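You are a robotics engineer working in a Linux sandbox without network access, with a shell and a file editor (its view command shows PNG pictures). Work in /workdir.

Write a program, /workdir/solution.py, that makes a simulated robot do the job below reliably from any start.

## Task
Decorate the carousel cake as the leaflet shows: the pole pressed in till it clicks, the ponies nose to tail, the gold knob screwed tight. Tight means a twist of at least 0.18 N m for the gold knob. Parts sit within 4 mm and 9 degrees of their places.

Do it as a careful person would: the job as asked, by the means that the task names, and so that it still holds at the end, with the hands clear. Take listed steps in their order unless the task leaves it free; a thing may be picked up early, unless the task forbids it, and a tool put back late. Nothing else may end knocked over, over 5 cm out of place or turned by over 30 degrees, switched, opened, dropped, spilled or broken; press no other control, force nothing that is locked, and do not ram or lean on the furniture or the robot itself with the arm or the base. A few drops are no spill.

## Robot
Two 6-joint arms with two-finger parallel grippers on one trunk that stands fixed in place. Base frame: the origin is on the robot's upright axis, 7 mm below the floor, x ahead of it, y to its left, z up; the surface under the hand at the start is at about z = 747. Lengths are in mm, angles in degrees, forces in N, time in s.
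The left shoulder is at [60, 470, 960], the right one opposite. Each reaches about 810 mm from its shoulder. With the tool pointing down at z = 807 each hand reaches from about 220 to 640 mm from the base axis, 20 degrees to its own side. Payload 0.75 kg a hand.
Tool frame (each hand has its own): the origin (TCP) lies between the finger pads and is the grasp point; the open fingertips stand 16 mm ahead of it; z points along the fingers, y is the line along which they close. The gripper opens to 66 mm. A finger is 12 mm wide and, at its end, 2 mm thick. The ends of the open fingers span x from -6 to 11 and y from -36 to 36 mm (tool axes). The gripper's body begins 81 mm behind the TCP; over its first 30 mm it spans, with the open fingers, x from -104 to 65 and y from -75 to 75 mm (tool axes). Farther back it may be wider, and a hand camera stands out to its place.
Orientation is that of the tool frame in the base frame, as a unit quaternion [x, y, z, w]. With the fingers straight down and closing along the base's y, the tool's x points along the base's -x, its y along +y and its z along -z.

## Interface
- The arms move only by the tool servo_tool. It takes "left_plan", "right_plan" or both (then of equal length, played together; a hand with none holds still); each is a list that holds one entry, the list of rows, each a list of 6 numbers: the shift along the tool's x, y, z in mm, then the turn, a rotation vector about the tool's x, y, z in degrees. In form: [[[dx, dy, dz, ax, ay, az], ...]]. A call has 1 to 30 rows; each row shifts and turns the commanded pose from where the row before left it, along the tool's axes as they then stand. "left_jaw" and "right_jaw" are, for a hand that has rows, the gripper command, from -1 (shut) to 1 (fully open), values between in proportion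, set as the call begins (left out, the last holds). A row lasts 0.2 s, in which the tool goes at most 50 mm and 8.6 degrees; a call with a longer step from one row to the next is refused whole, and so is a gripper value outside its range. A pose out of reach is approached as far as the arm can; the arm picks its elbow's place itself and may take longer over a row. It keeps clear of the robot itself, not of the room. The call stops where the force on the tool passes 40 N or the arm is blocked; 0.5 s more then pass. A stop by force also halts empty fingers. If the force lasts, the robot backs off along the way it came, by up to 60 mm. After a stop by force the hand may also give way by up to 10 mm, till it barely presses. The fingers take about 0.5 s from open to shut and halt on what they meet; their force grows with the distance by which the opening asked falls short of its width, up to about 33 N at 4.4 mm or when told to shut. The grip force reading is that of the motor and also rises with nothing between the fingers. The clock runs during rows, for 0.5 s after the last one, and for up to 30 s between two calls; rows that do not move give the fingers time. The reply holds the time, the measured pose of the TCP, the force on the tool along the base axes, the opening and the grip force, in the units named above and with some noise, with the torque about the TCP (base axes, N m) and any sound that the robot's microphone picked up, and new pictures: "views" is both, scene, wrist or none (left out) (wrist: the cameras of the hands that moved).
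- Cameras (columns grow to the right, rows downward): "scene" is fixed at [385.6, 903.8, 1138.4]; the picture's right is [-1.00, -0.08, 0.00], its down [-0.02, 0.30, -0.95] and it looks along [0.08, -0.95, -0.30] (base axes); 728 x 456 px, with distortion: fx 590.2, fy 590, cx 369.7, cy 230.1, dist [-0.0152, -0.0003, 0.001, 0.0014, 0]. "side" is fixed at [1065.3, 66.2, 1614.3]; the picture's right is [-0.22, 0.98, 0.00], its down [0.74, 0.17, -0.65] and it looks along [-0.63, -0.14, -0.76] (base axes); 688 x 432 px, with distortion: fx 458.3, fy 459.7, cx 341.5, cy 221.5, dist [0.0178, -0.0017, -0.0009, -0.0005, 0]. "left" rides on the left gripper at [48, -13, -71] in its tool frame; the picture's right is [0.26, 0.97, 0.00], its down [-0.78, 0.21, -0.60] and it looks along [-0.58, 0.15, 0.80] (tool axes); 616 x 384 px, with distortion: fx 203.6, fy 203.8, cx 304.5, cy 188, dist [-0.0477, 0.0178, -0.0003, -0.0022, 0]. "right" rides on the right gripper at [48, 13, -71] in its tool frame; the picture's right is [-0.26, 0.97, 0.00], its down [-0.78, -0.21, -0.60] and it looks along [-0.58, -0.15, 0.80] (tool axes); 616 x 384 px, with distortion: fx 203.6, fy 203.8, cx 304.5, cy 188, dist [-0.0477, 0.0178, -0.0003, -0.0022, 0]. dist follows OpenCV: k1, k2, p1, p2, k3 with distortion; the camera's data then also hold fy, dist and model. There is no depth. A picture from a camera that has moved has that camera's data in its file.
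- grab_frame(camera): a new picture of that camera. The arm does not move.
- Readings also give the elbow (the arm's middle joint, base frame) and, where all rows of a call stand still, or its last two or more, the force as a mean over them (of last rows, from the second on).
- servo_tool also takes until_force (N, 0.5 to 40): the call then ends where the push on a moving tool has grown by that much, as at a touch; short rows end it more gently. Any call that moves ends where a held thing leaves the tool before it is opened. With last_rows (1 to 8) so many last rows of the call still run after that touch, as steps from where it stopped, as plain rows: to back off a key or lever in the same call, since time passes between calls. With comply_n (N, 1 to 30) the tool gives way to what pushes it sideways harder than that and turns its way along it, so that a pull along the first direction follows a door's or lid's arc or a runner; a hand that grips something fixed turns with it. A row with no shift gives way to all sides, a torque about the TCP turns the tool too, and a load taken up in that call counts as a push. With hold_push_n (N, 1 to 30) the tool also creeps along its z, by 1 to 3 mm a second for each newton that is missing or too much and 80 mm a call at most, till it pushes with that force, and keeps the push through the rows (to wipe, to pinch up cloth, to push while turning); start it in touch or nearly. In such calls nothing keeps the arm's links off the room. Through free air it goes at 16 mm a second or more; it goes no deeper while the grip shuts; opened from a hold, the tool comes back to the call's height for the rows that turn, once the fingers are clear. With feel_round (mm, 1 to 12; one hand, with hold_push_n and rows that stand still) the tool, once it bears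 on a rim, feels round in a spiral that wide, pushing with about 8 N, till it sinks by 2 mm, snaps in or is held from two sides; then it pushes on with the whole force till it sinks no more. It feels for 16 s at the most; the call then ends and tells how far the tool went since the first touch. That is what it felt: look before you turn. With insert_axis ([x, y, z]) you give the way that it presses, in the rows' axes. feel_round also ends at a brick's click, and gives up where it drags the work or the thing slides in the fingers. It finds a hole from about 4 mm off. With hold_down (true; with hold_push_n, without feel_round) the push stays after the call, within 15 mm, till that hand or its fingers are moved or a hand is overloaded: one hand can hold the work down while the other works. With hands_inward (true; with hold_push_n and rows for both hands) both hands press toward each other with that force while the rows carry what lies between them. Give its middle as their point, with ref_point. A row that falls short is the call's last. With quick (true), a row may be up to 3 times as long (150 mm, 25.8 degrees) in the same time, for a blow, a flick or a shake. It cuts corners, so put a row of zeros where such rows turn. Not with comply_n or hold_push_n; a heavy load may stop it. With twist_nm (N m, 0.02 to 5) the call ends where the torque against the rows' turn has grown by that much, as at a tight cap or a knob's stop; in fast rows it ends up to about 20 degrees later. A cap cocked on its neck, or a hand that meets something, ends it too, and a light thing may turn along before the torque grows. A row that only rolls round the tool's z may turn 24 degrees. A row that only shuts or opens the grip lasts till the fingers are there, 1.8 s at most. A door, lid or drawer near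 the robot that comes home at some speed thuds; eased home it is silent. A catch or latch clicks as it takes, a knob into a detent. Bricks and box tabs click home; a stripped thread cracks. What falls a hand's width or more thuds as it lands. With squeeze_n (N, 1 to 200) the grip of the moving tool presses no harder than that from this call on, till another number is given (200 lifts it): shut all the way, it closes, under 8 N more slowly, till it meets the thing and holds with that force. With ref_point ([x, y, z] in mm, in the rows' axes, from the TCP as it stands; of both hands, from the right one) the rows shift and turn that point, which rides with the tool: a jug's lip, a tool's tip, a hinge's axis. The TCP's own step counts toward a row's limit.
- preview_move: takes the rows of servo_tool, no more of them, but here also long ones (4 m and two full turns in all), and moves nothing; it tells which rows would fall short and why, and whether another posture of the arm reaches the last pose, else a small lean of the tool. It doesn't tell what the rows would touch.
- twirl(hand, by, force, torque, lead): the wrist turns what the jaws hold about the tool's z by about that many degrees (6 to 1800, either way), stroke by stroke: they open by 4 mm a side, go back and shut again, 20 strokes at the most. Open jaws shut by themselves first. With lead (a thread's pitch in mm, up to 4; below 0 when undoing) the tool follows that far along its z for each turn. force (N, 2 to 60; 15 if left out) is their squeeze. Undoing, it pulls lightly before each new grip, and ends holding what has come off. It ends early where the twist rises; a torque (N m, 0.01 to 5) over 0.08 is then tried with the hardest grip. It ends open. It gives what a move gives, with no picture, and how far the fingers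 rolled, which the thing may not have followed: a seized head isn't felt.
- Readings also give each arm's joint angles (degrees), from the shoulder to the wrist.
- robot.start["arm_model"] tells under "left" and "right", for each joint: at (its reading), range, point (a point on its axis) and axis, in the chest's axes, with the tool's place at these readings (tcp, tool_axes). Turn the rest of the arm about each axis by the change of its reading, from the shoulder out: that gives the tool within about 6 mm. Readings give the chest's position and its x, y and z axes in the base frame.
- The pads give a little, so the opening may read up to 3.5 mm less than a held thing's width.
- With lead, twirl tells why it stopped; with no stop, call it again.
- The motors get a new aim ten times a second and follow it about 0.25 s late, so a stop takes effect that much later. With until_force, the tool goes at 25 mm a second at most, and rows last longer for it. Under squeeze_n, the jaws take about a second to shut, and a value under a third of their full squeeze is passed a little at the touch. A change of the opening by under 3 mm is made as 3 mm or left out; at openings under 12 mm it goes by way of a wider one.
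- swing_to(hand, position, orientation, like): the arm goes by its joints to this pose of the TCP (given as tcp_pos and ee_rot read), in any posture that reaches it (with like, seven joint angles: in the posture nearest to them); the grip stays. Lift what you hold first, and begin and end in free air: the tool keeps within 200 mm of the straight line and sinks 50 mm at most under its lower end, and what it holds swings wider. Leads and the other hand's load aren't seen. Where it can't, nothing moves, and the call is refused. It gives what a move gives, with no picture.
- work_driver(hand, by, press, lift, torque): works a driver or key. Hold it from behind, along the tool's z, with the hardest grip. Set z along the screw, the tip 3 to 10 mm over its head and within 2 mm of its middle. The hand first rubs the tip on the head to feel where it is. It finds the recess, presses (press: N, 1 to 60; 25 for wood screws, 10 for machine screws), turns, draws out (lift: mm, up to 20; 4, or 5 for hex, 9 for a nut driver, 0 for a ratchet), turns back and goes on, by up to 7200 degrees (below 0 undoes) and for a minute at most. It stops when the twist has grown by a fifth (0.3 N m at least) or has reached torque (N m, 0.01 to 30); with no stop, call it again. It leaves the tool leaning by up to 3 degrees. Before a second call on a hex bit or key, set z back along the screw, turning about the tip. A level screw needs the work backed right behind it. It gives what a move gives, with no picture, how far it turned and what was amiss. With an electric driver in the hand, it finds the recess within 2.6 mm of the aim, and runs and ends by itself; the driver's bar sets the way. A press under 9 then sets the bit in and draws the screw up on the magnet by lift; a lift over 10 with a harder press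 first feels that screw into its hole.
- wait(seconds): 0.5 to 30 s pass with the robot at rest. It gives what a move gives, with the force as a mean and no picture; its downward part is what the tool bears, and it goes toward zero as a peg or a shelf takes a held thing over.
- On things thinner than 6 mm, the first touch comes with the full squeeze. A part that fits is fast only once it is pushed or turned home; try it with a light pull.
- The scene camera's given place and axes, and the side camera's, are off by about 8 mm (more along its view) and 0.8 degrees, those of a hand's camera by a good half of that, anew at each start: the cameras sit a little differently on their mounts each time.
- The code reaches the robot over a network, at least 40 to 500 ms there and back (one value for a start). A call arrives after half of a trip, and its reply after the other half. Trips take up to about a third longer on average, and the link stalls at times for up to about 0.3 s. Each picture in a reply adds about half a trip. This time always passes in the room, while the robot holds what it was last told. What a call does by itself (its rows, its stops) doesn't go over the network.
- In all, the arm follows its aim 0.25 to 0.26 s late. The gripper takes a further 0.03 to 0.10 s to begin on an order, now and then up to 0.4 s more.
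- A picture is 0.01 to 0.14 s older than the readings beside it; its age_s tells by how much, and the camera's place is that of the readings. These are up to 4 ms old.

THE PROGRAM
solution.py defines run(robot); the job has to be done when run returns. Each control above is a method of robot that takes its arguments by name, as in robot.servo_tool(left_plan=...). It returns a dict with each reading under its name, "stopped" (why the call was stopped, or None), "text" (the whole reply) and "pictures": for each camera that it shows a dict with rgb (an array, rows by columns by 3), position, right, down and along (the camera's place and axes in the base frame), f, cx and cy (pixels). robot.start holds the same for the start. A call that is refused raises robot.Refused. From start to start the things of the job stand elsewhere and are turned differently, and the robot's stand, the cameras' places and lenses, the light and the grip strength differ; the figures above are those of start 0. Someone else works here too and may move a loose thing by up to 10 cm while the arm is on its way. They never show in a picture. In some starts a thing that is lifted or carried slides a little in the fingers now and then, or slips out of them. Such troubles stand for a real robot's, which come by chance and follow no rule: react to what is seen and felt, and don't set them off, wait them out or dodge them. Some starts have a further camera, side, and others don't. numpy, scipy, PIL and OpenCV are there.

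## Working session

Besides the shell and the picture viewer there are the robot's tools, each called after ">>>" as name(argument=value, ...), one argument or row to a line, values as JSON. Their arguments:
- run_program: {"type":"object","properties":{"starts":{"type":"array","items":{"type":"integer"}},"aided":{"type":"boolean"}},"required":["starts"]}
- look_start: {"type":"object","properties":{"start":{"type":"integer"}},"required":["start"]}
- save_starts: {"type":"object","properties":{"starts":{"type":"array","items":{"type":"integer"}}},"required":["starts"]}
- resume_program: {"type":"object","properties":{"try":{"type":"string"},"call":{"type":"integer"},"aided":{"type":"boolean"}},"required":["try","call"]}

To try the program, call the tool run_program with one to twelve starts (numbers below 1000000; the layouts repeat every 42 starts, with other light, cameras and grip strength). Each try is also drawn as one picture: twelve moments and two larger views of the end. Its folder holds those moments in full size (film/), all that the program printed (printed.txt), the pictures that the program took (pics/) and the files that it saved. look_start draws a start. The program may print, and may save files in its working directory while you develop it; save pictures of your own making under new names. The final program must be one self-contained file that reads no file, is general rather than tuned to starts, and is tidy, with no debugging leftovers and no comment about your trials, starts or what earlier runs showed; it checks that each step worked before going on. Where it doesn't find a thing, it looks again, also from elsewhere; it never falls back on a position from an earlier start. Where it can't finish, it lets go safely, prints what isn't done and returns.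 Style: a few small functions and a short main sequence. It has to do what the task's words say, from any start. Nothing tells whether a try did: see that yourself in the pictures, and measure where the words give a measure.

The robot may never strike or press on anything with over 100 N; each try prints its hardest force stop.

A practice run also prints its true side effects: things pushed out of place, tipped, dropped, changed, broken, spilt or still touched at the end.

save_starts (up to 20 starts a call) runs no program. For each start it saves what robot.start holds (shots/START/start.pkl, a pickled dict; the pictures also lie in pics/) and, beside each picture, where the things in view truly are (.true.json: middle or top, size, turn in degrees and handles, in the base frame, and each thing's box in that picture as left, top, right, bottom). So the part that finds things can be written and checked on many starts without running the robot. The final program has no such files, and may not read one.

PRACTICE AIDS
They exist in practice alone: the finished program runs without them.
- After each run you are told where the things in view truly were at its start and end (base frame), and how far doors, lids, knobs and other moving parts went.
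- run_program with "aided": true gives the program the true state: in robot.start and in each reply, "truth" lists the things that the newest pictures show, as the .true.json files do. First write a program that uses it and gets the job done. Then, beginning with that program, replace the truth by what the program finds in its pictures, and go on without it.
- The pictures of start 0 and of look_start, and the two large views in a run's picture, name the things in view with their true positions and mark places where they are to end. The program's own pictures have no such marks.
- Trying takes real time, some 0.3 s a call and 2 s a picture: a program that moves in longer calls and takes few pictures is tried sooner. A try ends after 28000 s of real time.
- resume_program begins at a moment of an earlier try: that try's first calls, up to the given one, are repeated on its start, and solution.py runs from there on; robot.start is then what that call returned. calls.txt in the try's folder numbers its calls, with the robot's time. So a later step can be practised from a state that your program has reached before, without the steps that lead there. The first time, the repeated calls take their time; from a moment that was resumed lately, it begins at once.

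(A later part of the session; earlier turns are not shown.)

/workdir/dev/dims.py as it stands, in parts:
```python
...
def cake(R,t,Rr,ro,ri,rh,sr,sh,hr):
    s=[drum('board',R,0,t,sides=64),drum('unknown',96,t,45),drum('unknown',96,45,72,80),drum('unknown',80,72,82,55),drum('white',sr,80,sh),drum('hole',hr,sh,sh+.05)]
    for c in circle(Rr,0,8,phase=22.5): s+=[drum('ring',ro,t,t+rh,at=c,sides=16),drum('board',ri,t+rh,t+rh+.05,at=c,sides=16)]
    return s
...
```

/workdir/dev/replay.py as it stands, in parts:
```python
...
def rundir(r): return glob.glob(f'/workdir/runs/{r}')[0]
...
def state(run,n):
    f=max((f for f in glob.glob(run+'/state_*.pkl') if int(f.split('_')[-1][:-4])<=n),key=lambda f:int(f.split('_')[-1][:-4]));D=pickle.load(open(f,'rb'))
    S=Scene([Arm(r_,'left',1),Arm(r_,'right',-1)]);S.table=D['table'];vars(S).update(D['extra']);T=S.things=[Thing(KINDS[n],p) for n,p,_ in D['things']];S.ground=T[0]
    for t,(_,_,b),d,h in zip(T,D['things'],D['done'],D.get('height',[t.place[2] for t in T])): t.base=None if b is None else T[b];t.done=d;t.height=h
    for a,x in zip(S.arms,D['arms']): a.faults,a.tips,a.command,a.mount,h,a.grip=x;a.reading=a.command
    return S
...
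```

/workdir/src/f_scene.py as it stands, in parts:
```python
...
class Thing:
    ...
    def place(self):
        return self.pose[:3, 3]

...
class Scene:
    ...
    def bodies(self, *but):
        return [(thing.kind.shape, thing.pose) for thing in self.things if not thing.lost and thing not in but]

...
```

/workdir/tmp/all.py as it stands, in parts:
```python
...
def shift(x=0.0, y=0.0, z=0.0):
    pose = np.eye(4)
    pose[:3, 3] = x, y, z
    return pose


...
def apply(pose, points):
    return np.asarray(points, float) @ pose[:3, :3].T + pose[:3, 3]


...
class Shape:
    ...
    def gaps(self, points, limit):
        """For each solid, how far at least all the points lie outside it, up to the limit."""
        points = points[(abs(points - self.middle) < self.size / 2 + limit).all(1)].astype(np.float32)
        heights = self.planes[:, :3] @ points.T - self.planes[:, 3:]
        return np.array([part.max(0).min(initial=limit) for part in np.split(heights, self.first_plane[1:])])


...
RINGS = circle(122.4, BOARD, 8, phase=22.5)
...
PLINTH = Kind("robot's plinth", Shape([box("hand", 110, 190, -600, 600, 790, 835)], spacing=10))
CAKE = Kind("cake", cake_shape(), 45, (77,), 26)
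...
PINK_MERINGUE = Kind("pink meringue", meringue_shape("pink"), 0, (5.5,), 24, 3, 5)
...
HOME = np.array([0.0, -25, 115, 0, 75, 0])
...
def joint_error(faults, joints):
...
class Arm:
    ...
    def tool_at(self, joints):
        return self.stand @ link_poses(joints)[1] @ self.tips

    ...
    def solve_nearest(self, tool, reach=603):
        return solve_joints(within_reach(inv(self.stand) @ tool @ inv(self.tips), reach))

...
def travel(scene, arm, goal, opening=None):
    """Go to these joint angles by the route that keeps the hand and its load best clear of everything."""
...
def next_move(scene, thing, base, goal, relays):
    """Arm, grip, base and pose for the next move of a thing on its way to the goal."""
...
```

>>> run_program(
  starts=[56,59,84,85,86,87,88,89],
)

```text
start 56: the program ran to its end; ended at 1900 s after 964 calls; force stops 0; side effects: none; picture: runs/049_start56/film.png
truly, at the start (base frame, mm): carousel ring cake middle [460.0, -101.0, 786.0], turned -95.0 degrees; carousel deck middle [530.0, 154.0, 749.0], turned -82.0 degrees; carousel barrel middle [419.0, -557.0, 777.0], turned -46.0 degrees; white sugar pony middle [498.0, -307.0, 786.0], turned -96.0 degrees; pink sugar pony middle [433.0, -378.0, 786.0], turned -96.0 degrees; white sugar pony middle [480.0, -462.0, 786.0], turned -96.0 degrees; pink sugar pony middle [489.0, -384.0, 786.0], turned -96.0 degrees; white sugar pony middle [425.0, -456.0, 786.0], turned -96.0 degrees; pink sugar pony middle [442.0, -301.0, 786.0], turned -96.0 degrees; striped canopy middle [338.0, 197.0, 759.0], turned -87.0 degrees; blue flag middle [537.0, 284.0, 773.0], turned -116.0 degrees; pink meringue middle [279.0, -389.0, 755.0], turned -69.0 degrees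; yellow meringue middle [562.0, -301.0, 755.0], turned 73.0 degrees; pink meringue middle [368.0, -276.0, 755.0], turned 0.0 degrees; yellow meringue middle [339.0, -365.0, 755.0], turned -42.0 degrees; pink meringue middle [290.0, -504.0, 755.0], turned -28.0 degrees
truly, at the end (base frame, mm): carousel ring cake middle [443.0, -69.0, 786.0], turned -95.0 degrees; carousel deck middle [442.0, -70.0, 852.0], turned -150.0 degrees; carousel barrel middle [443.0, -70.0, 895.0], turned -115.0 degrees; white sugar pony middle [447.0, -121.0, 887.0], turned -3.0 degrees; pink sugar pony middle [438.0, -18.0, 887.0], turned 179.0 degrees; white sugar pony middle [395.0, -48.0, 887.0], turned -123.0 degrees; pink sugar pony middle [396.0, -102.0, 887.0], turned -61.0 degrees; white sugar pony middle [489.0, -37.0, 887.0], turned 120.0 degrees; pink sugar pony middle [494.0, -94.0, 887.0], turned 61.0 degrees; striped canopy middle [443.0, -69.0, 949.0], turned 129.0 degrees; blue flag middle [441.0, -84.0, 1006.0], turned -97.0 degrees; pink meringue middle [479.0, -186.0, 767.0], turned -81.0 degrees; yellow meringue middle [333.0, -13.0, 767.0], turned -25.0 degrees; pink meringue middle [560.0, -32.0, 767.0], turned 78.0 degrees; yellow meringue middle [552.0, -126.0, 767.0], turned -153.0 degrees; pink meringue middle [405.0, 48.0, 767.0], turned -61.0 degrees
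The cake is decorated.

start 59: the program ran to its end; ended at 1744 s after 1060 calls; force stops 0; side effects: none; picture: runs/049_start59/film.png
truly, at the start (base frame, mm): carousel ring cake middle [488.0, -27.0, 783.0], turned -87.0 degrees; carousel deck middle [558.0, 234.0, 746.0], turned -78.0 degrees; carousel barrel middle [743.0, -311.0, 774.0], turned -3.0 degrees; white sugar pony middle [622.0, -212.0, 783.0], turned -86.0 degrees; pink sugar pony middle [572.0, -294.0, 783.0], turned -86.0 degrees; white sugar pony middle [634.0, -367.0, 783.0], turned -86.0 degrees; pink sugar pony middle [628.0, -289.0, 783.0], turned -86.0 degrees; white sugar pony middle [578.0, -371.0, 783.0], turned -86.0 degrees; pink sugar pony middle [566.0, -216.0, 783.0], turned -86.0 degrees; striped canopy middle [369.0, 228.0, 756.0], turned -94.0 degrees; blue flag middle [531.0, 370.0, 769.0], turned -118.0 degrees; pink meringue middle [699.0, -266.0, 752.0], turned -164.0 degrees; yellow meringue middle [460.0, -239.0, 752.0], turned 84.0 degrees; pink meringue middle [408.0, -269.0, 752.0], turned -34.0 degrees; yellow meringue middle [424.0, -350.0, 752.0], turned -89.0 degrees; pink meringue middle [483.0, -336.0, 752.0], turned 59.0 degrees
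truly, at the end (base frame, mm): carousel ring cake middle [469.0, -31.0, 783.0], turned -84.0 degrees; carousel deck middle [469.0, -31.0, 848.0], turned -152.0 degrees; carousel barrel middle [469.0, -31.0, 892.0], turned 14.0 degrees; white sugar pony middle [472.0, -87.0, 884.0], turned -1.0 degrees; pink sugar pony middle [469.0, 28.0, 884.0], turned 173.0 degrees; white sugar pony middle [422.0, 2.0, 884.0], turned -122.0 degrees; pink sugar pony middle [421.0, -62.0, 884.0], turned -62.0 degrees; white sugar pony middle [516.0, 1.0, 884.0], turned 118.0 degrees; pink sugar pony middle [519.0, -56.0, 884.0], turned 57.0 degrees; striped canopy middle [469.0, -31.0, 946.0], turned -45.0 degrees; blue flag middle [472.0, -45.0, 1003.0], turned -81.0 degrees; pink meringue middle [410.0, 76.0, 764.0], turned -12.0 degrees; yellow meringue middle [587.0, -66.0, 764.0], turned 97.0 degrees; pink meringue middle [361.0, -90.0, 764.0], turned -147.0 degrees; yellow meringue middle [504.0, 87.0, 764.0], turned -63.0 degrees; pink meringue middle [577.0, 28.0, 764.0], turned 127.0 degrees
The cake is decorated.

start 84: the program ran to its end; ended at 1960 s after 993 calls; force stops 0; side effects: none; picture: runs/049_start84/film.png
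truly, at the start (base frame, mm): carousel ring cake middle [463.0, 12.0, 777.0], turned -93.0 degrees; carousel deck middle [540.0, 260.0, 741.0], turned -80.0 degrees; carousel barrel middle [664.0, -274.0, 768.0], turned -166.0 degrees; white sugar pony middle [557.0, -197.0, 777.0], turned -99.0 degrees; pink sugar pony middle [490.0, -266.0, 777.0], turned -99.0 degrees; white sugar pony middle [534.0, -352.0, 777.0], turned -99.0 degrees; pink sugar pony middle [545.0, -274.0, 777.0], turned -98.0 degrees; white sugar pony middle [478.0, -343.0, 777.0], turned -99.0 degrees; pink sugar pony middle [501.0, -189.0, 777.0], turned -99.0 degrees; striped canopy middle [345.0, 285.0, 750.0], turned -89.0 degrees; blue flag middle [564.0, 381.0, 764.0], turned -89.0 degrees; pink meringue middle [281.0, 133.0, 747.0], turned 30.0 degrees; yellow meringue middle [293.0, -310.0, 747.0], turned 137.0 degrees; pink meringue middle [275.0, -403.0, 747.0], turned -35.0 degrees; yellow meringue middle [417.0, -240.0, 747.0], turned -134.0 degrees; pink meringue middle [381.0, -177.0, 747.0], turned -171.0 degrees
truly, at the end (base frame, mm): carousel ring cake middle [431.0, 3.0, 777.0], turned -93.0 degrees; carousel deck middle [540.0, 260.0, 741.0], turned -80.0 degrees; carousel barrel middle [664.0, -274.0, 768.0], turned -166.0 degrees; white sugar pony middle [557.0, -197.0, 777.0], turned -99.0 degrees; pink sugar pony middle [490.0, -266.0, 777.0], turned -99.0 degrees; white sugar pony middle [534.0, -352.0, 777.0], turned -99.0 degrees; pink sugar pony middle [545.0, -274.0, 777.0], turned -98.0 degrees; white sugar pony middle [478.0, -343.0, 777.0], turned -99.0 degrees; pink sugar pony middle [501.0, -189.0, 777.0], turned -99.0 degrees; striped canopy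 middle [345.0, 285.0, 750.0], turned -89.0 degrees; blue flag middle [564.0, 381.0, 764.0], turned -89.0 degrees; pink meringue middle [315.0, -38.0, 759.0], turned 172.0 degrees; yellow meringue middle [542.0, -50.0, 759.0], turned 139.0 degrees; pink meringue middle [471.0, -113.0, 759.0], turned -138.0 degrees; yellow meringue middle [377.0, -108.0, 759.0], turned -37.0 degrees; pink meringue middle [547.0, 44.0, 759.0], turned 177.0 degrees
Looking again: the pink meringue is not where it should be.
Looking again: the right arm fell short.
Looking again: the right arm fell short.
Looking again: the right arm fell short.
Looking again: the right arm fell short.
Looking again: the right arm fell short.
Looking again: the right arm fell short.
Looking again: the right arm fell short.
Looking again: the right arm fell short.
Looking again: the right arm fell short.
Looking again: the right arm fell short.
Stopped: the pink meringue is not in its place. Not done: set meringues, set pole, set deck, set barrel, set ponies, set canopy, screw knob, tighten knob, set flag, recheck meringues

start 85: the program ran to its end; ended at 2164 s after 1114 calls; force stops 0; side effects: none; picture: runs/049_start85/film.png
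truly, at the start (base frame, mm): carousel ring cake middle [486.0, -21.0, 786.0], turned -91.0 degrees; carousel deck middle [560.0, 217.0, 750.0], turned 174.0 degrees; carousel barrel middle [337.0, -253.0, 777.0], turned -145.0 degrees; white sugar pony middle [587.0, -219.0, 786.0], turned -82.0 degrees; pink sugar pony middle [543.0, -304.0, 786.0], turned -82.0 degrees; white sugar pony middle [609.0, -374.0, 786.0], turned -82.0 degrees; pink sugar pony middle [598.0, -296.0, 786.0], turned -82.0 degrees; white sugar pony middle [554.0, -382.0, 786.0], turned -82.0 degrees; pink sugar pony middle [532.0, -227.0, 786.0], turned -82.0 degrees; striped canopy middle [380.0, 239.0, 759.0], turned -89.0 degrees; blue flag middle [530.0, 386.0, 773.0], turned -89.0 degrees; pink meringue middle [346.0, -199.0, 756.0], turned -89.0 degrees; yellow meringue middle [396.0, -249.0, 756.0], turned 53.0 degrees; pink meringue middle [434.0, -450.0, 756.0], turned -98.0 degrees; yellow meringue middle [472.0, -254.0, 756.0], turned 35.0 degrees; pink meringue middle [340.0, -330.0, 756.0], turned -118.0 degrees
truly, at the end (base frame, mm): carousel ring cake middle [463.0, -24.0, 786.0], turned -86.0 degrees; carousel deck middle [463.0, -24.0, 852.0], turned 88.0 degrees; carousel barrel middle [463.0, -24.0, 895.0], turned 87.0 degrees; white sugar pony middle [467.0, -76.0, 887.0], turned -1.0 degrees; pink sugar pony middle [465.0, 35.0, 887.0], turned 175.0 degrees; white sugar pony middle [417.0, 9.0, 887.0], turned -120.0 degrees; pink sugar pony middle [420.0, -52.0, 887.0], turned -60.0 degrees; white sugar pony middle [511.0, 7.0, 887.0], turned 114.0 degrees; pink sugar pony middle [510.0, -47.0, 887.0], turned 51.0 degrees; striped canopy middle [463.0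, -24.0, 949.0], turned 128.0 degrees; blue flag middle [464.0, -39.0, 1006.0], turned -86.0 degrees; pink meringue middle [353.0, -80.0, 768.0], turned 16.0 degrees; yellow meringue middle [580.0, -62.0, 768.0], turned 65.0 degrees; pink meringue middle [518.0, -134.0, 768.0], turned 122.0 degrees; yellow meringue middle [501.0, 93.0, 768.0], turned -92.0 degrees; pink meringue middle [573.0, 31.0, 768.0], turned 43.0 degrees
Looking again: the right arm stopped in row 5 (right hand): the held thing left the tool; the commanded pose is now the measured one.
Looking again: the fingers missed the barrel.
The cake is decorated.

start 86: the program ran to its end; ended at 710 s after 371 calls; force stops 0; side effects: none; picture: runs/049_start86/film.png
truly, at the start (base frame, mm): carousel ring cake middle [473.0, -195.0, 779.0], turned -96.0 degrees; carousel deck middle [583.0, 57.0, 742.0], turned -83.0 degrees; carousel barrel middle [594.0, -609.0, 770.0], turned -31.0 degrees; white sugar pony middle [520.0, -405.0, 779.0], turned -92.0 degrees; pink sugar pony middle [461.0, -480.0, 779.0], turned -92.0 degrees; white sugar pony middle [514.0, -560.0, 779.0], turned -92.0 degrees; pink sugar pony middle [517.0, -482.0, 779.0], turned -92.0 degrees; white sugar pony middle [458.0, -558.0, 779.0], turned -92.0 degrees; pink sugar pony middle [464.0, -402.0, 779.0], turned -92.0 degrees; striped canopy middle [380.0, 114.0, 752.0], turned -81.0 degrees; blue flag middle [579.0, 192.0, 766.0], turned -113.0 degrees; pink meringue middle [294.0, -380.0, 748.0], turned -116.0 degrees; yellow meringue middle [288.0, -90.0, 748.0], turned 157.0 degrees; pink meringue middle [436.0, -684.0, 748.0], turned -103.0 degrees; yellow meringue middle [346.0,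 -403.0, 748.0], turned 100.0 degrees; pink meringue middle [490.0, -687.0, 748.0], turned 95.0 degrees
truly, at the end (base frame, mm): carousel ring cake middle [448.0, -198.0, 779.0], turned -97.0 degrees; carousel deck middle [583.0, 57.0, 742.0], turned -83.0 degrees; carousel barrel middle [594.0, -609.0, 770.0], turned -31.0 degrees; white sugar pony middle [520.0, -405.0, 779.0], turned -92.0 degrees; pink sugar pony middle [461.0, -480.0, 779.0], turned -92.0 degrees; white sugar pony middle [514.0, -560.0, 779.0], turned -92.0 degrees; pink sugar pony middle [517.0, -482.0, 779.0], turned -92.0 degrees; white sugar pony middle [458.0, -558.0, 779.0], turned -92.0 degrees; pink sugar pony middle [464.0, -402.0, 779.0], turned -92.0 degrees; striped canopy middle [380.0, 114.0, 752.0], turned -81.0 degrees; blue flag middle [579.0, 192.0, 766.0], turned -113.0 degrees; pink meringue middle [330.0, -232.0, 760.0], turned 3.0 degrees; yellow meringue middle [388.0, -305.0, 760.0], turned 68.0 degrees; pink meringue middle [481.0, -316.0, 760.0], turned -64.0 degrees; yellow meringue middle [555.0, -257.0, 760.0], turned -13.0 degrees; pink meringue middle [414.0, -80.0, 760.0], turned -50.0 degrees
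Stopped: no hand can bring the pole to its place. Not done: set pole, set deck, set barrel, set ponies, set canopy, screw knob, tighten knob, set flag, recheck meringues

start 87: the program ran to its end; ended at 1865 s after 1042 calls; force stops 0; side effects: none; picture: runs/049_start87/film.png
truly, at the start (base frame, mm): carousel ring cake middle [510.0, 4.0, 787.0], turned -87.0 degrees; carousel deck middle [572.0, 258.0, 751.0], turned -73.0 degrees; carousel barrel middle [749.0, -443.0, 778.0], turned -84.0 degrees; white sugar pony middle [634.0, -195.0, 787.0], turned -94.0 degrees; pink sugar pony middle [573.0, -269.0, 787.0], turned -94.0 degrees; white sugar pony middle [623.0, -350.0, 787.0], turned -94.0 degrees; pink sugar pony middle [628.0, -272.0, 787.0], turned -94.0 degrees; white sugar pony middle [567.0, -347.0, 787.0], turned -94.0 degrees; pink sugar pony middle [578.0, -191.0, 787.0], turned -94.0 degrees; striped canopy middle [377.0, 248.0, 760.0], turned -86.0 degrees; blue flag middle [453.0, 401.0, 774.0], turned -68.0 degrees; pink meringue middle [494.0, -433.0, 757.0], turned 180.0 degrees; yellow meringue middle [493.0, -217.0, 757.0], turned -134.0 degrees; pink meringue middle [335.0, -435.0, 757.0], turned 44.0 degrees; yellow meringue middle [310.0, -78.0, 757.0], turned 52.0 degrees; pink meringue middle [466.0, -332.0, 757.0], turned 89.0 degrees
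truly, at the end (base frame, mm): carousel ring cake middle [475.0, 2.0, 787.0], turned -85.0 degrees; carousel deck middle [476.0, 2.0, 853.0], turned -155.0 degrees; carousel barrel middle [476.0, 2.0, 896.0], turned -79.0 degrees; white sugar pony middle [476.0, -55.0, 888.0], turned -5.0 degrees; pink sugar pony middle [479.0, 51.0, 888.0], turned 175.0 degrees; white sugar pony middle [435.0, 29.0, 888.0], turned -120.0 degrees; pink sugar pony middle [427.0, -27.0, 888.0], turned -63.0 degrees; white sugar pony middle [521.0, 28.0, 888.0], turned 112.0 degrees; pink sugar pony middle [521.0, -24.0, 888.0], turned 56.0 degrees; striped canopy middle [476.0, 2.0, 950.0], turned 130.0 degrees; blue flag middle [479.0, -13.0, 1007.0], turned -78.0 degrees; pink meringue middle [420.0, 110.0, 769.0], turned 65.0 degrees; yellow meringue middle [512.0, 119.0, 769.0], turned -107.0 degrees; pink meringue middle [532.0, -107.0, 769.0], turned -101.0 degrees; yellow meringue middle [438.0, -115.0, 769.0], turned 162.0 degrees; pink meringue middle [585.0, 58.0, 769.0], turned -180.0 degrees
The cake is decorated.

start 88: the program ran to its end; ended at 1649 s after 920 calls; force stops 0; side effects: none; picture: runs/049_start88/film.png
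truly, at the start (base frame, mm): carousel ring cake middle [466.0, -148.0, 780.0], turned -94.0 degrees; carousel deck middle [583.0, 98.0, 744.0], turned -12.0 degrees; carousel barrel middle [406.0, -403.0, 771.0], turned 40.0 degrees; white sugar pony middle [556.0, -353.0, 780.0], turned -92.0 degrees; pink sugar pony middle [498.0, -429.0, 780.0], turned -92.0 degrees; white sugar pony middle [552.0, -509.0, 780.0], turned -92.0 degrees; pink sugar pony middle [554.0, -431.0, 780.0], turned -92.0 degrees; white sugar pony middle [496.0, -507.0, 780.0], turned -92.0 degrees; pink sugar pony middle [500.0, -351.0, 780.0], turned -92.0 degrees; striped canopy middle [335.0, 140.0, 753.0], turned -92.0 degrees; blue flag middle [636.0, 237.0, 767.0], turned -109.0 degrees; pink meringue middle [286.0, -633.0, 750.0], turned 7.0 degrees; yellow meringue middle [436.0, -486.0, 750.0], turned 43.0 degrees; pink meringue middle [718.0, -505.0, 750.0], turned 154.0 degrees; yellow meringue middle [384.0, -478.0, 750.0], turned -172.0 degrees; pink meringue middle [343.0, -320.0, 750.0], turned -71.0 degrees
truly, at the end (base frame, mm): carousel ring cake middle [427.0, -147.0, 780.0], turned -93.0 degrees; carousel deck middle [428.0, -147.0, 846.0], turned -93.0 degrees; carousel barrel middle [427.0, -147.0, 889.0], turned 58.0 degrees; white sugar pony middle [429.0, -204.0, 881.0], turned -3.0 degrees; pink sugar pony middle [426.0, -91.0, 881.0], turned 173.0 degrees; white sugar pony middle [382.0, -123.0, 881.0], turned -125.0 degrees; pink sugar pony middle [380.0, -177.0, 881.0], turned -65.0 degrees; white sugar pony middle [472.0, -120.0, 881.0], turned 118.0 degrees; pink sugar pony middle [474.0, -172.0, 881.0], turned 56.0 degrees; striped canopy middle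 [427.0, -147.0, 943.0], turned -51.0 degrees; blue flag middle [427.0, -162.0, 1001.0], turned -91.0 degrees; pink meringue middle [543.0, -106.0, 762.0], turned 64.0 degrees; yellow meringue middle [480.0, -36.0, 762.0], turned 144.0 degrees; pink meringue middle [387.0, -32.0, 762.0], turned 130.0 degrees; yellow meringue middle [375.0, -259.0, 762.0], turned 177.0 degrees; pink meringue middle [313.0, -189.0, 762.0], turned 18.0 degrees
Looking again: the pink meringue is not where it should be.
The cake is decorated.

start 89: the program ran to its end; ended at 1849 s after 1025 calls; force stops 0; side effects: none; picture: runs/049_start89/film.png
truly, at the start (base frame, mm): carousel ring cake middle [474.0, -122.0, 788.0], turned -96.0 degrees; carousel deck middle [523.0, 171.0, 752.0], turned -93.0 degrees; carousel barrel middle [290.0, -318.0, 779.0], turned -167.0 degrees; white sugar pony middle [531.0, -323.0, 788.0], turned -93.0 degrees; pink sugar pony middle [471.0, -398.0, 788.0], turned -93.0 degrees; white sugar pony middle [523.0, -479.0, 788.0], turned -93.0 degrees; pink sugar pony middle [527.0, -401.0, 788.0], turned -93.0 degrees; white sugar pony middle [467.0, -476.0, 788.0], turned -93.0 degrees; pink sugar pony middle [475.0, -320.0, 788.0], turned -93.0 degrees; striped canopy middle [332.0, 145.0, 761.0], turned -93.0 degrees; blue flag middle [500.0, 310.0, 775.0], turned -70.0 degrees; pink meringue middle [249.0, -437.0, 758.0], turned -131.0 degrees; yellow meringue middle [279.0, -15.0, 758.0], turned -163.0 degrees; pink meringue middle [689.0, -334.0, 758.0], turned -149.0 degrees; yellow meringue middle [369.0, -372.0, 758.0], turned -27.0 degrees; pink meringue middle [624.0, -529.0, 758.0], turned 88.0 degrees
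truly, at the end (base frame, mm): carousel ring cake middle [455.0, -89.0, 788.0], turned -98.0 degrees; carousel deck middle [456.0, -89.0, 854.0], turned -95.0 degrees; carousel barrel middle [456.0, -89.0, 897.0], turned -51.0 degrees; white sugar pony middle [456.0, -141.0, 889.0], turned -6.0 degrees; pink sugar pony middle [456.0, -38.0, 889.0], turned 173.0 degrees; white sugar pony middle [407.0, -61.0, 889.0], turned -122.0 degrees; pink sugar pony middle [406.0, -117.0, 889.0], turned -65.0 degrees; white sugar pony middle [501.0, -63.0, 889.0], turned 115.0 degrees; pink sugar pony middle [504.0, -118.0, 889.0], turned 55.0 degrees; striped canopy middle [455.0, -90.0, 951.0], turned 130.0 degrees; pink meringue middle [337.0, -120.0, 770.0], turned 125.0 degrees; yellow meringue middle [392.0, -195.0, 770.0], turned 153.0 degrees; pink meringue middle [485.0, -208.0, 770.0], turned -94.0 degrees; yellow meringue middle [561.0, -152.0, 770.0], turned -142.0 degrees; pink meringue middle [426.0, 30.0, 770.0], turned -39.0 degrees; yellow meringue middle [350.0, -27.0, 770.0], turned 94.0 degrees
The cake is decorated.
```

```bash
cd /workdir; grep -n "TROUBLE\|FOUND.*merin\|PLAN\|CAKE at" runs/049_start84/log.txt | sed -n 9,50p | cut -c1-160; echo; tail -8 runs/049_start86/log.txt | cut -c1-200; grep "FOUND \(pole\|flag\|block\|leaf\)" runs/049_start86/log.txt; grep "TROUBLE" runs/049_start5[69]/log.txt;  grep "FOUND" runs/049_start5[69]/log.txt | grep -v "\[[0-9][0-9]\]"
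```

```text
31:[44] PLAN pink meringue 2 cost 4.7 left lean 28 h 12 from [284. 130. 734.] to cake [349. -32. 746.] turn 146
48:[66] PLAN yellow meringue 2 cost 4.4 right lean 21 h 12 from [ 417. -245.  734.] to cake [ 412. -103.  746.] turn 102
101:[144] CAKE at [347.51 -10.52 734.47]
103:[144] PLAN pink meringue 2 cost 181.2 right lean 14 h 12 from [ 381. -182.  735.] to cake [463.  30. 746.] turn -63
104:[144] PLAN pink meringue 7 cost 12.3 right lean 35 h 12 from [ 381. -182.  735.] to robot's plinth [266. 164. 734.] turn -53
117:[165] PLAN pink meringue 2 cost 6.6 left lean 35 h 12 from [266. 163. 734.] to cake [463.  30. 746.] turn 42
135:[190] PLAN yellow meringue 2 cost 5.7 right lean 28 h 12 from [ 291. -314.  734.] to cake [459. -63. 747.] turn 5
154:[215] PLAN yellow meringue 2 cost 252.0 right lean 35 h 12 from [ 397. -371.  735.] to cake [402. 100. 745.] turn -18
155:[215] PLAN yellow meringue 7 cost 10.0 right lean 35 h 12 from [ 397. -371.  735.] to robot's plinth [266. 164. 734.] turn -30
168:[239] PLAN yellow meringue 2 cost 4.4 left lean 21 h 12 from [266. 162. 734.] to cake [402. 100. 745.] turn 57
185:[260] PLAN pink meringue 2 cost 4.5 right lean 21 h 12 from [ 273. -406.  734.] to cake [ 391. -126.  747.] turn -10
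187:[263] TROUBLE the pink meringue is not where it should be
208:[307] TROUBLE the pink meringue is not where it should be
209:[307] FOUND pink meringue [0.94 0.93] [ 254.63 -487.43  733.39] tilt 0.0 yaw -0.0
211:[307] PLAN pink meringue 2 cost 4.7 right lean 21 h 12 from [ 255. -487.  733.] to cake [ 390. -126.  746.] turn -100
259:[382] CAKE at [431.56  -1.35 734.91]
261:[382] PLAN pink meringue 2 cost 200.3 right lean 49 h 13 from [ 397. -455.  734.] to cake [393. 115. 747.] turn -79
262:[382] PLAN pink meringue 5 cost 7.7 right lean 21 h 12 from [ 397. -455.  734.] to robot's plinth [266.  -4. 734.] turn 105
269:[394] TROUBLE the right arm fell short
295:[445] PLAN pink meringue 2 cost 200.2 right lean 49 h 13 from [ 397. -454.  734.] to cake [393. 114. 747.] turn -79
296:[445] PLAN pink meringue 5 cost 7.8 right lean 21 h 12 from [ 397. -454.  734.] to robot's plinth [266.  -4. 734.] turn 105
303:[454] TROUBLE the right arm fell short
329:[506] PLAN pink meringue 2 cost 200.1 right lean 49 h 13 from [ 399. -452.  734.] to cake [393. 114. 747.] turn -79
330:[506] PLAN pink meringue 5 cost 7.8 right lean 21 h 12 from [ 399. -452.  734.] to robot's plinth [266.  -4. 734.] turn 105
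337:[515] TROUBLE the right arm fell short
363:[566] PLAN pink meringue 2 cost 200.2 right lean 49 h 13 from [ 398. -452.  734.] to cake [393. 114. 746.] turn -79
364:[566] PLAN pink meringue 5 cost 7.8 right lean 21 h 12 from [ 398. -452.  734.] to robot's plinth [266.  -4. 734.] turn 105
371:[574] TROUBLE the right arm fell short
397:[626] PLAN pink meringue 2 cost 200.2 right lean 49 h 13 from [ 399. -451.  734.] to cake [393. 114. 747.] turn -79
398:[626] PLAN pink meringue 5 cost 7.8 right lean 21 h 12 from [ 399. -451.  734.] to robot's plinth [266.  -4. 734.] turn 105
405:[634] TROUBLE the right arm fell short
431:[685] PLAN pink meringue 2 cost 200.1 right lean 49 h 13 from [ 399. -451.  734.] to cake [393. 114. 747.] turn -79
432:[685] PLAN pink meringue 5 cost 7.8 right lean 21 h 12 from [ 399. -451.  734.] to robot's plinth [266.  -4. 734.] turn 105
439:[693] TROUBLE the right arm fell short
465:[744] PLAN pink meringue 2 cost 200.1 right lean 49 h 13 from [ 400. -449.  734.] to cake [393. 114. 747.] turn -79
466:[744] PLAN pink meringue 5 cost 7.7 right lean 21 h 12 from [ 400. -449.  734.] to robot's plinth [266.  -4. 734.] turn 105
473:[752] TROUBLE the right arm fell short
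499:[804] PLAN pink meringue 2 cost 200.2 right lean 49 h 13 from [ 400. -449.  734.] to cake [393. 114. 747.] turn -79
500:[804] PLAN pink meringue 5 cost 7.8 right lean 21 h 12 from [ 400. -449.  734.] to robot's plinth [266.  -4. 734.] turn 105
507:[812] TROUBLE the right arm fell short
533:[868] PLAN pink meringue 2 cost 200.1 right lean 49 h 13 from [ 400. -449.  734.] to cake [393. 114. 747.] turn -79
534:[868] PLAN pink meringue 5 cost 7.7 right lean 21 h 12 from [ 400. -449.  734.] to robot's plinth [266.  -4. 734.] turn 105

[370]   locate white pony 20 seen 0.84  d [-0.04  0.22  0.15] dtilt 0.2 at [ 523.45 -400.83  737.44] tilt 3.4 yaw -91.1
[370]   locate pink pony 20 seen 0.86  d [-0.27 -0.03  0.07] dtilt 0.2 at [ 521.26 -479.51  737.97] tilt 2.6 yaw -91.4
[370]   locate white pony 20 seen 0.83  d [ 0.13 -0.07  0.29] dtilt 0.1 at [ 518.5  -557.73  738.03] tilt 2.4 yaw -92.6
[370] STATE saved 915s
[370] PLAN pole 2 cost inf left lean 21 h 43 from [529. 227. 739.] to block [529. 227. 739.] turn -0
[370] PLAN pole 2 cost inf left lean 21 h 43 from [529. 227. 739.] to block [529. 227. 739.] turn -0
[370] TROUBLE no hand can bring the pole to its place
[371] END 922s cpu 160 mem 210
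[44] FOUND leaflet [0.88 0.88] [ 711.46 -218.4   733.5 ] tilt 0.0 yaw -3.0
[44] FOUND block [0.85 0.85] [554.88 216.57 730.41] tilt 0.0 yaw 157.3
[44] FOUND pole [0.95] [529.1  227.33 739.08] tilt 0.3 yaw -172.7
[44] FOUND flag [0.12 0.11] none
[44] FOUND flag [0.94 0.93] [579.18 205.98 735.64] tilt 4.7 yaw -111.6
runs/049_start56/log.txt:[963] TROUBLE the pole is not where it should be
runs/049_start59/log.txt:[1059] TROUBLE the pole is not where it should be
```

View /workdir/runs/049_start89/film.png

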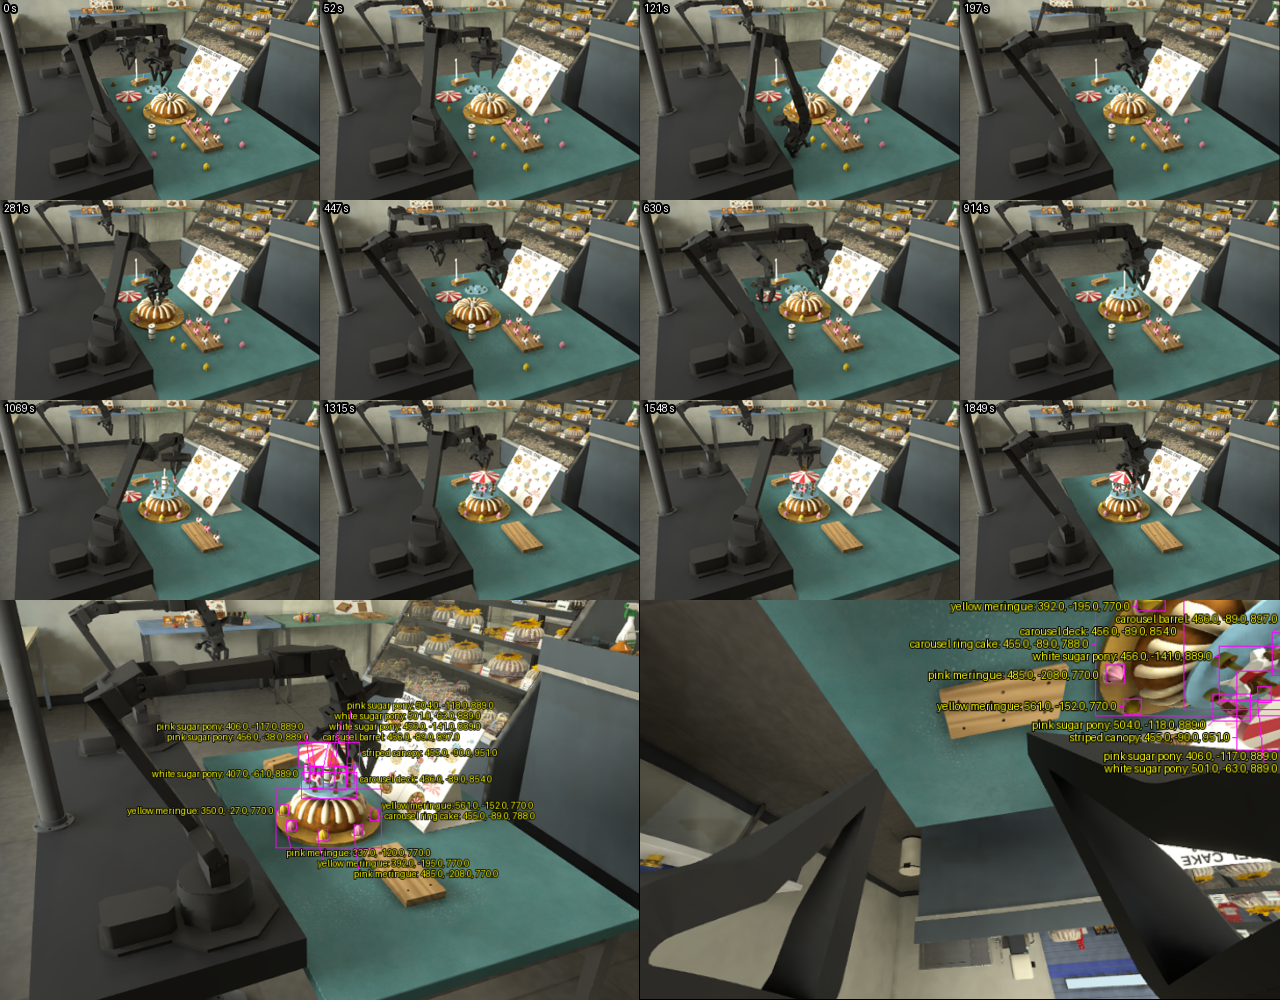

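```bash
cd /workdir && grep "locate flag" runs/049_start89/log.txt | tail -3 | cut -c1-170; ./lg '049*start84' 382 394 zzz | cut -c1-170; cat src/d_arm.py; sed -n 50,132p src/a_geometry.py
```

```text
[979]   locate flag 1 seen 0.65  d [-0.97 -0.87  0.02] dtilt 1.6 at [456.85 -97.99 978.25] tilt 2.2 yaw -98.2
[982]   locate flag 1 seen 0.69  d [-1.61 -1.74 -0.28] dtilt 1.2 at [457.8  -94.33 979.26] tilt 2.3 yaw -97.7
[1024]   locate flag 20 seen 0.91  d [-0.49  1.21  0.8 ] dtilt 4.8 at [457.16 -92.8  980.33] tilt 6.2 yaw -99.9
[382] locate cake 1 seen 0.9 d [-1.7 -0.3 0.4] dtilt 0.0 at [431.5 -1.3 734.9] tilt 0.0 yaw -4.1
[382] CAKE at [431.5 -1.3 734.9]
[382] PLAN pink meringue 2 cost 200.3 right lean 49 h 13 from [397. -455. 734.] to cake [393. 115. 747.] turn -79
[382] PLAN pink meringue 5 cost 7.7 right lean 21 h 12 from [397. -455. 734.] to robot's plinth [266. -4. 734.] turn 105
[385] locate pink meringue 1 seen 0.9 d [-0.1 0.5 -0.1] dtilt 0.0 at [396.9 -453.9 734.1] tilt 0.0 yaw -0.0
[388] settle 2.5 calls 3 err [1.0 -0.3 0.0]
[391] settle 1 calls 3 err [0.5 -0.2 0.0]
[392] grasp opening 22.7
[393] glide {} err [-0.6 -0.8 -1.] F [1.0, -0.8, -5.9] open 22.7
[394] REPLY servo_tool {'right hand out of reach, approached as far as the arm can': "row 24 (row 24: the arm would meet the robot's body; short by 7.
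[394] TROUBLE the right arm fell short


# ---------------------------------------------------------------- one arm

HOME = np.array([0.0, -25, 115, 0, 75, 0])
JOINT_STIFFNESS = np.array([150, 265, 227, 15, 37, 12])
# How far off the camera's mount (6), the shoulder's mount (6), the joints' zeros (6) and their sag (4) may be.
FAULT_SPREAD = np.array([6, 6, 10, 0.6, 0.6, 0.6, 1.5, 1.5, 1.5, 0.3, 0.3, 0.01, 1, 1, 1, 3, 3, 3, 0.5, 0.5, 0.5, 0.5])


class Trouble(Exception):
    """A step did not work."""


def joint_error(faults, joints):
    _, lift, bend, roll, pitch, _ = np.moveaxis(joints, -1, 0)
    forearm = sin(lift + bend)
    loads = [sin(lift + 11) + 0.6 * forearm - 1.2, forearm - 1, forearm * sin(roll) * sin(pitch),
             forearm * cos(roll) * cos(pitch) + cos(lift + bend) * sin(pitch)]
    error = np.zeros_like(joints) + faults[12:18]
    error[..., 1:5] += faults[18:] * np.stack(loads, -1)
    return error


def joint_play(joints):
    """How far friction makes each joint trail its command."""
    return np.array([0.25, 0.18 + 0.3 * (sin(joints[1] + 11) + sin(joints[1] + joints[2])), 0.27, 0.05, 0.05, 0.05])


def leverage(joints):
    """How far the tool goes along each axis for a degree of each joint."""
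    places = link_poses(joints + np.eye(7, 6) * 0.01)[1][:, :3, 3]
    return (places[:6] - places[6]).T / 0.01


def stretch(start, end, length, angle):
    """Even steps of the joints, in none of which the tool goes or turns farther than that."""
    poses = link_poses(np.linspace(start, end, 9))[1]
    rows = np.array([to_row(inv(a) @ b) for a, b in zip(poses, poses[1:])])
    steps = 8 * max(norm(rows[:, :3], axis=1).max() / length, norm(rows[:, 3:], axis=1).max() / angle)
    return list(np.linspace(start, end, int(steps) + 2)[1:])


class Arm:
    """Moves one arm in true joint angles, allowing for the faults of its readings and the play in its joints."""

    def __init__(self, robot, name, side):
        self.robot, self.name, self.side = robot, name, side
        self.shoulder, self.tips, self.faults = shift(60, 470 * side, 960), np.eye(4), 0 * FAULT_SPREAD
        self.held, self.grip = None, None   # the thing in the hand, and its pose in the tool's frame
        self.note(robot.start)
        self.command, self.heard = self.reading, ""
        self.mount = inv(self.shoulder @ link_poses(self.reading)[1]) @ camera_pose(robot.start["pictures"][name])

    def note(self, reply):
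        joints = np.delete(reply[f"{self.name}_joint angles"], 2) * [-self.side, 1, 1, -self.side, 1, -self.side]
        rounding = reply[f"{self.name}_tcp_pos"] - (self.shoulder @ link_poses(joints)[1])[:3, 3]
        self.reading = joints + np.linalg.pinv(leverage(joints)) @ rounding
        self.opening, self.reply = reply[f"{self.name}_grip_width"], reply

    def camera_at(self, reading, faults):
        flange = link_poses(reading + joint_error(faults, reading))[1]
        return self.shoulder @ from_row(faults[6:]) @ flange @ self.mount @ from_row(faults)

    @property
    def stand(self):
        return self.shoulder @ from_row(self.faults[6:])

    @property
    def joints(self):
        return self.reading + joint_error(self.faults, self.reading)

    @property
    def tool(self):
        return self.tool_at(self.joints)

    def tool_at(self, joints):
        return self.stand @ link_poses(joints)[1] @ self.tips

    def solve(self, tools):
        return solve_joints(inv(self.stand) @ tools @ inv(self.tips))

    def solve_nearest(self, tool, reach=603):
        return solve_joints(within_reach(inv(self.stand) @ tool @ inv(self.tips), reach))

    def bodies(self, joints, opening, camera=True):
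        return [(hand_shape(round(opening), self.side * camera), self.tool_at(joints)),
                (FOREARM_SHAPE, self.stand @ link_poses(joints)[0])]

    def send(self, rows, **options):
        for first in range(0, len(rows), 30):
            plan = [np.round(rows[first:first + 30], 4).tolist()]
            self.note(self.robot.servo_tool(**{f"{self.name}_plan": plan}, **options))
            self.heard += self.reply.get("heard", "")
            stop = self.reply["stopped"] or "fell short" * ("out of reach" in self.reply["text"])
            if stop:
                self.command = self.reading
                if "torque" in stop:
                    return
                raise Trouble(f"the {self.name} arm {stop}")

    def follow(self, path, push=0.0, **options):
        """Go through these joint angles, the command leading each joint by its play and by a downward push (N).

        Without a push the tool is taken to be in free air, and what it misses its aim by is made up for later.
        """
        path = np.vstack([self.reading, path - joint_error(self.faults, np.array(path))])
        give = -push * np.degrees(np.degrees(leverage(path[-1])[2] / 1000) / JOINT_STIFFNESS)
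        commands = [self.command]
        for joints, step in zip(path[1:], np.diff(path, axis=0)):
            commands += stretch(commands[-1], joints + give + joint_play(joints) * np.clip(step / 0.1, -1, 1), 48, 8.3)
        poses = link_poses(commands)[1]
        self.send([to_row(inv(a) @ b) for a, b in zip(poses, poses[1:])], **options)
        if not self.reply["stopped"]:
            self.command = commands[-1] - (0 if push else 0.5) * np.clip(path[-1] - self.reading, -1, 1)

    def sweep(self, waypoints, **options):
        """Go by the joints from waypoint to waypoint, slowing down at each."""
        path = [self.joints]
        for joints in waypoints:
            path += stretch(path[-1], joints, 38, 7)
            path.insert(-1, 0.25 * path[-2] + 0.75 * joints)
        self.follow(path[1:], **options)

    def glide(self, goal, step=15.0, **options):
        """Take the tool straight to a pose."""
        row = to_row(inv(self.tool) @ goal)
        shares = np.linspace(0, 1, int(max(norm(row[:3]), 2.5 * norm(row[3:])) / step) + 2)[1:]
        self.follow([self.solve_nearest(between(self.tool, goal, share)) for share in shares], **options)

    def settle(self, goal, tolerance, point=(0, 0, 0)):
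        """Correct the tool's pose in free air till that point of it is where the goal would have it."""
        for _ in range(7):
            if norm((apply(goal, point) - apply(self.tool, point)) * [1, 1, 0.5]) < tolerance:
                break
            self.glide(goal)

    def jaw(self, opening):
        return {f"{self.name}_jaw": float(np.clip(opening / 33 - 1, -1, 1))}

    def snap(self):
        picture = self.robot.grab_frame(camera=self.name)["pictures"][self.name]
        self.reading = solve_joints(within_reach(inv(self.shoulder) @ camera_pose(picture) @ inv(self.mount), 605.5))
        return View(picture, self.camera_at(self.reading, self.faults), self.bodies(self.joints, self.opening, False))


def turn(axis, angle):
    i, j = {"x": (1, 2), "y": (2, 0), "z": (0, 1)}[axis]
    pose = np.tile(np.eye(4), np.shape(angle) + (1, 1))
    pose[..., i, i] = pose[..., j, j] = cos(angle)
    pose[..., j, i], pose[..., i, j] = sin(angle), -sin(angle)
    return pose


def from_row(row):
    """The pose for a shift and a rotation vector."""
    pose = shift(*row[:3])
    pose[:3, :3] = cv2.Rodrigues(np.radians(row[3:6]))[0]
    return pose


def to_row(pose):
    return np.r_[pose[:3, 3], Rotation.from_matrix(pose[:3, :3]).as_rotvec(degrees=True)]


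def apply(pose, points):
    return np.asarray(points, float) @ pose[:3, :3].T + pose[:3, 3]


def upright(point, yaw=0.0):
    return shift(*point) @ turn("z", yaw)


def yaw_of(pose):
    return atan2(pose[1, 0], pose[0, 0])


def tilt_of(pose):
    return atan2(norm(pose[:2, 2]), pose[2, 2])


def between(start, end, share):
    return start @ from_row(to_row(inv(start) @ end) * share)


def camera_pose(picture):
    pose = shift(*picture["position"])
    pose[:3, :3] = Rotation.from_matrix(np.c_[picture["right"], picture["down"], picture["along"]]).as_matrix()
    return pose


def pointing(azimuth, lean, roll=0.0):
    """The tool pointing down, its fingers leaning toward the azimuth."""
    return turn("z", azimuth) @ turn("y", 180 - np.asarray(lean)) @ turn("z", roll)


def link_poses(joints):
    """The poses of the forearm (at the elbow) and of the tool, seen from the shoulder."""
    q = np.moveaxis(np.asarray(joints, float), -1, 0)
    elbow = turn("z", q[0]) @ turn("y", q[1]) @ shift(ELBOW_OFFSET, 0, UPPER_ARM) @ turn("y", q[2]) @ turn("z", q[3])
    return elbow, elbow @ shift(z=FOREARM) @ turn("y", q[4]) @ turn("z", q[5]) @ shift(z=HAND)


def solve_joints(tools):
    """The joint angles for one or many tool poses; NaN where they are out of reach."""
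    wrist = tools[..., :3, 3] - HAND * tools[..., :3, 2]
    upper, offset = np.hypot(UPPER_ARM, ELBOW_OFFSET), atan2(ELBOW_OFFSET, UPPER_ARM)
    stretch = ((wrist ** 2).sum(-1) - upper ** 2 - FOREARM ** 2) / (2 * upper * FOREARM)
    bend = np.degrees(np.arccos(np.where(abs(stretch) <= 1, stretch, np.nan)))
    waist = atan2(wrist[..., 1], wrist[..., 0])
    lift = (atan2(norm(wrist[..., :2], axis=-1), wrist[..., 2]) - offset
            - atan2(FOREARM * sin(bend), upper + FOREARM * stretch))
    rest = np.swapaxes(turn("z", waist) @ turn("y", lift + bend + offset), -1, -2) @ tools
    return np.stack([waist, lift, bend + offset, atan2(rest[..., 1, 2], rest[..., 0, 2]),
                     atan2(norm(rest[..., :2, 2], axis=-1), rest[..., 2, 2]),
                     atan2(rest[..., 2, 1], -rest[..., 2, 0])], -1)


def joint_margin(joints):
    return np.nan_to_num(np.minimum(joints - JOINT_LOW, JOINT_HIGH - joints).min(-1), nan=-99)


def within_reach(tool, reach):
    """The pose, drawn level toward the shoulder as far as the wrist needs to lie within that distance."""
    wrist = tool[:3, 3] - HAND * tool[:3, 2]
    excess = norm(wrist[:2]) - np.sqrt(max(reach ** 2 - wrist[2] ** 2, 0))
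    return shift(*-max(excess, 0) * unit(wrist[:2])) @ tool
```

```bash
cd /workdir && grep "REPLY" runs/049_start84/log.txt | head -3 | cut -c1-600; grep -h "robot's body\|the other arm\|itself" runs/0[34]*/log.txt | cut -c1-10 | wc -l; grep -l "robot's body" runs/*/log.txt; grep -A1 "^ *39[345][ :.]" runs/049_start84/calls.txt | cut -c1-400; head -c 600 runs/049_start84/calls.txt; grep -n "JOINT_LOW\b.*=" src/a*; grep -h "to robot's plinth" runs/04[2-9]*/log.txt | grep -v start84 | sed 's/.*cost [0-9.]* //; s/ h .*plinth//; s/ turn.*//' | sort -t[ -k2 -n | uniq | head -20
```

```text
[394] REPLY servo_tool {'right hand out of reach, approached as far as the arm can': "row 24 (row 24: the arm would meet the robot's body; short by 7.0 mm and 0.0 degrees)"} None
[454] REPLY servo_tool {'right hand out of reach, approached as far as the arm can': "row 24 (row 24: the arm would meet the robot's body; short by 8.0 mm and 0.0 degrees)"} None
[515] REPLY servo_tool {'right hand out of reach, approached as far as the arm can': "row 25 (row 25: the arm would meet the robot's body; short by 7.0 mm and 0.0 degrees)"} None
10
runs/049_start84/log.txt
393 737.1 s servo_tool
394 743.7 s servo_tool
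395 745.3 s servo_tool
396 751.9 s servo_tool
1 1.8 s servo_tool
2 5.5 s servo_tool
3 9.7 s servo_tool
4 9.8 s grab_frame
5 12.2 s servo_tool
6 12.3 s grab_frame
7 14.0 s servo_tool
8 14.1 s grab_frame
9 17.0 s servo_tool
10 17.1 s grab_frame
11 21.3 s servo_tool
12 21.4 s grab_frame
13 24.5 s servo_tool
14 24.6 s grab_frame
15 28.1 s servo_tool
16 28.2 s grab_frame
17 31.6 s servo_tool
18 31.8 s grab_frame
19 34.7 s servo_tool
20 34.8 s grab_frame
21 37.7 s servo_tool
22 37.9 s grab_frame
23 40.0 s servo_tool
24 43.0 s servo_tool
25 43.1 s grab_frame
26 45.5 s servo_tool
27 45.6 s grab_frame
28 47.3 s servo_tool
29 47.4 s grab_frame
30 522:JOINT_LOW = np.array([-120, -60, 26, -150, 12, -166])
125:    return np.nan_to_num(np.minimum(joints - JOINT_LOW, JOINT_HIGH - joints).min(-1), nan=-99)
[206] PLAN yellow meringue 2 cost inf left lean 21 [ 342. -378.  746.]
[213] PLAN yellow meringue 2 cost inf left lean 21 [ 341. -377.  746.]
right lean 7 [218. -40. 733.]
right lean 14 [230.   8. 734.]
right lean 14 [230.  56. 738.]
right lean 7 [230.   8. 738.]
right lean 14 [242.  -4. 749.]
right lean 21 [242.  80. 738.]
right lean 7 [242.   8. 745.]
right lean 14 [ 254. -160.  733.]
right lean 14 [ 254. -172.  749.]
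right lean 14 [254.   8. 734.]
right lean 14 [254.   8. 742.]
right lean 21 [254.  80. 742.]
right lean 42 [254. 164. 750.]
right lean 7 [ 254. -172.  749.]
right lean 7 [254. -76. 746.]
right lean 7 [254. -76. 750.]
left lean 35 [266.  -4. 747.]
right lean 14 [ 266. -196.  750.]
```

```bash
cd /workdir && cat > tmp/p5.py <<'E'
import sys,re;sys.path.insert(0,'.')
from dev.replay import *
run=rundir('049*84');S=state(run,382);cake=S[CAKE]
t=min([t for t in S.things if t.kind is PINK_MERINGUE and not t.done],key=lambda t:t.place[1])
arm,grip,base,pose=next_move(S,t,cake,cake.pose@shift(*RINGS[2]),[])
def setj(a,j): a.reading=j-joint_error(a.faults,j);a.command=a.reading
setj(S.arms[0],HOME);setj(arm,arm.solve_nearest(shift(z=35)@t.pose@grip));arm.held=t;arm.grip=inv(grip);arm.opening=22.7
P=[];arm.follow=lambda path,**k:P.extend(path)
travel(S,arm,arm.solve_nearest(shift(z=20)@pose@grip))
for i,j in enumerate(P):
    if i<18: continue
    B=arm.bodies(j,23);g=[PLINTH.shape.gaps(apply(p,s.cloud),200)[0] for s,p in B];T=arm.tool_at(j)
    pts=apply(T,B[0][0].cloud);k=pts[:,0].argmin()
    print(i+1,T[:3,3].round(),'x',T[:3,0],'z',T[:3,2],j.round(),np.round(g),pts[k].round())
E
python tmp/p5.py
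```

```text
19 [271. -10. 864.] x [-0.93  0.03 -0.36] z [ 0.36 -0.01 -0.93] [ 73.  32.  83. -23.  61.  85.] [ 50. 172.] [ 160.  -39. 1074.]
20 [264.  -4. 864.] x [-0.93 -0.   -0.36] z [ 0.36  0.   -0.93] [ 74.  33.  83. -23.  61.  85.] [ 46. 171.] [ 154.   18. 1074.]
21 [265.  -2. 835.] x [-0.93  0.   -0.36] z [ 0.36 -0.   -0.93] [ 74.  36.  83. -24.  57.  87.] [ 31. 142.] [ 154.  -35. 1044.]
22 [265.  -2. 806.] x [-0.93  0.   -0.36] z [ 0.36 -0.   -0.93] [ 74.  38.  84. -25.  54.  89.] [ 12. 112.] [ 154.  -35. 1015.]
23 [265.  -3. 785.] x [-0.93  0.   -0.36] z [ 0.36 -0.   -0.93] [ 74.  41.  85. -26.  51.  90.] [-9. 91.] [154. -36. 994.]
24 [264.  -4. 777.] x [-0.93 -0.   -0.36] z [ 0.36  0.   -0.93] [ 74.  41.  85. -26.  50.  91.] [-14.  84.] [154. -37. 987.]
```

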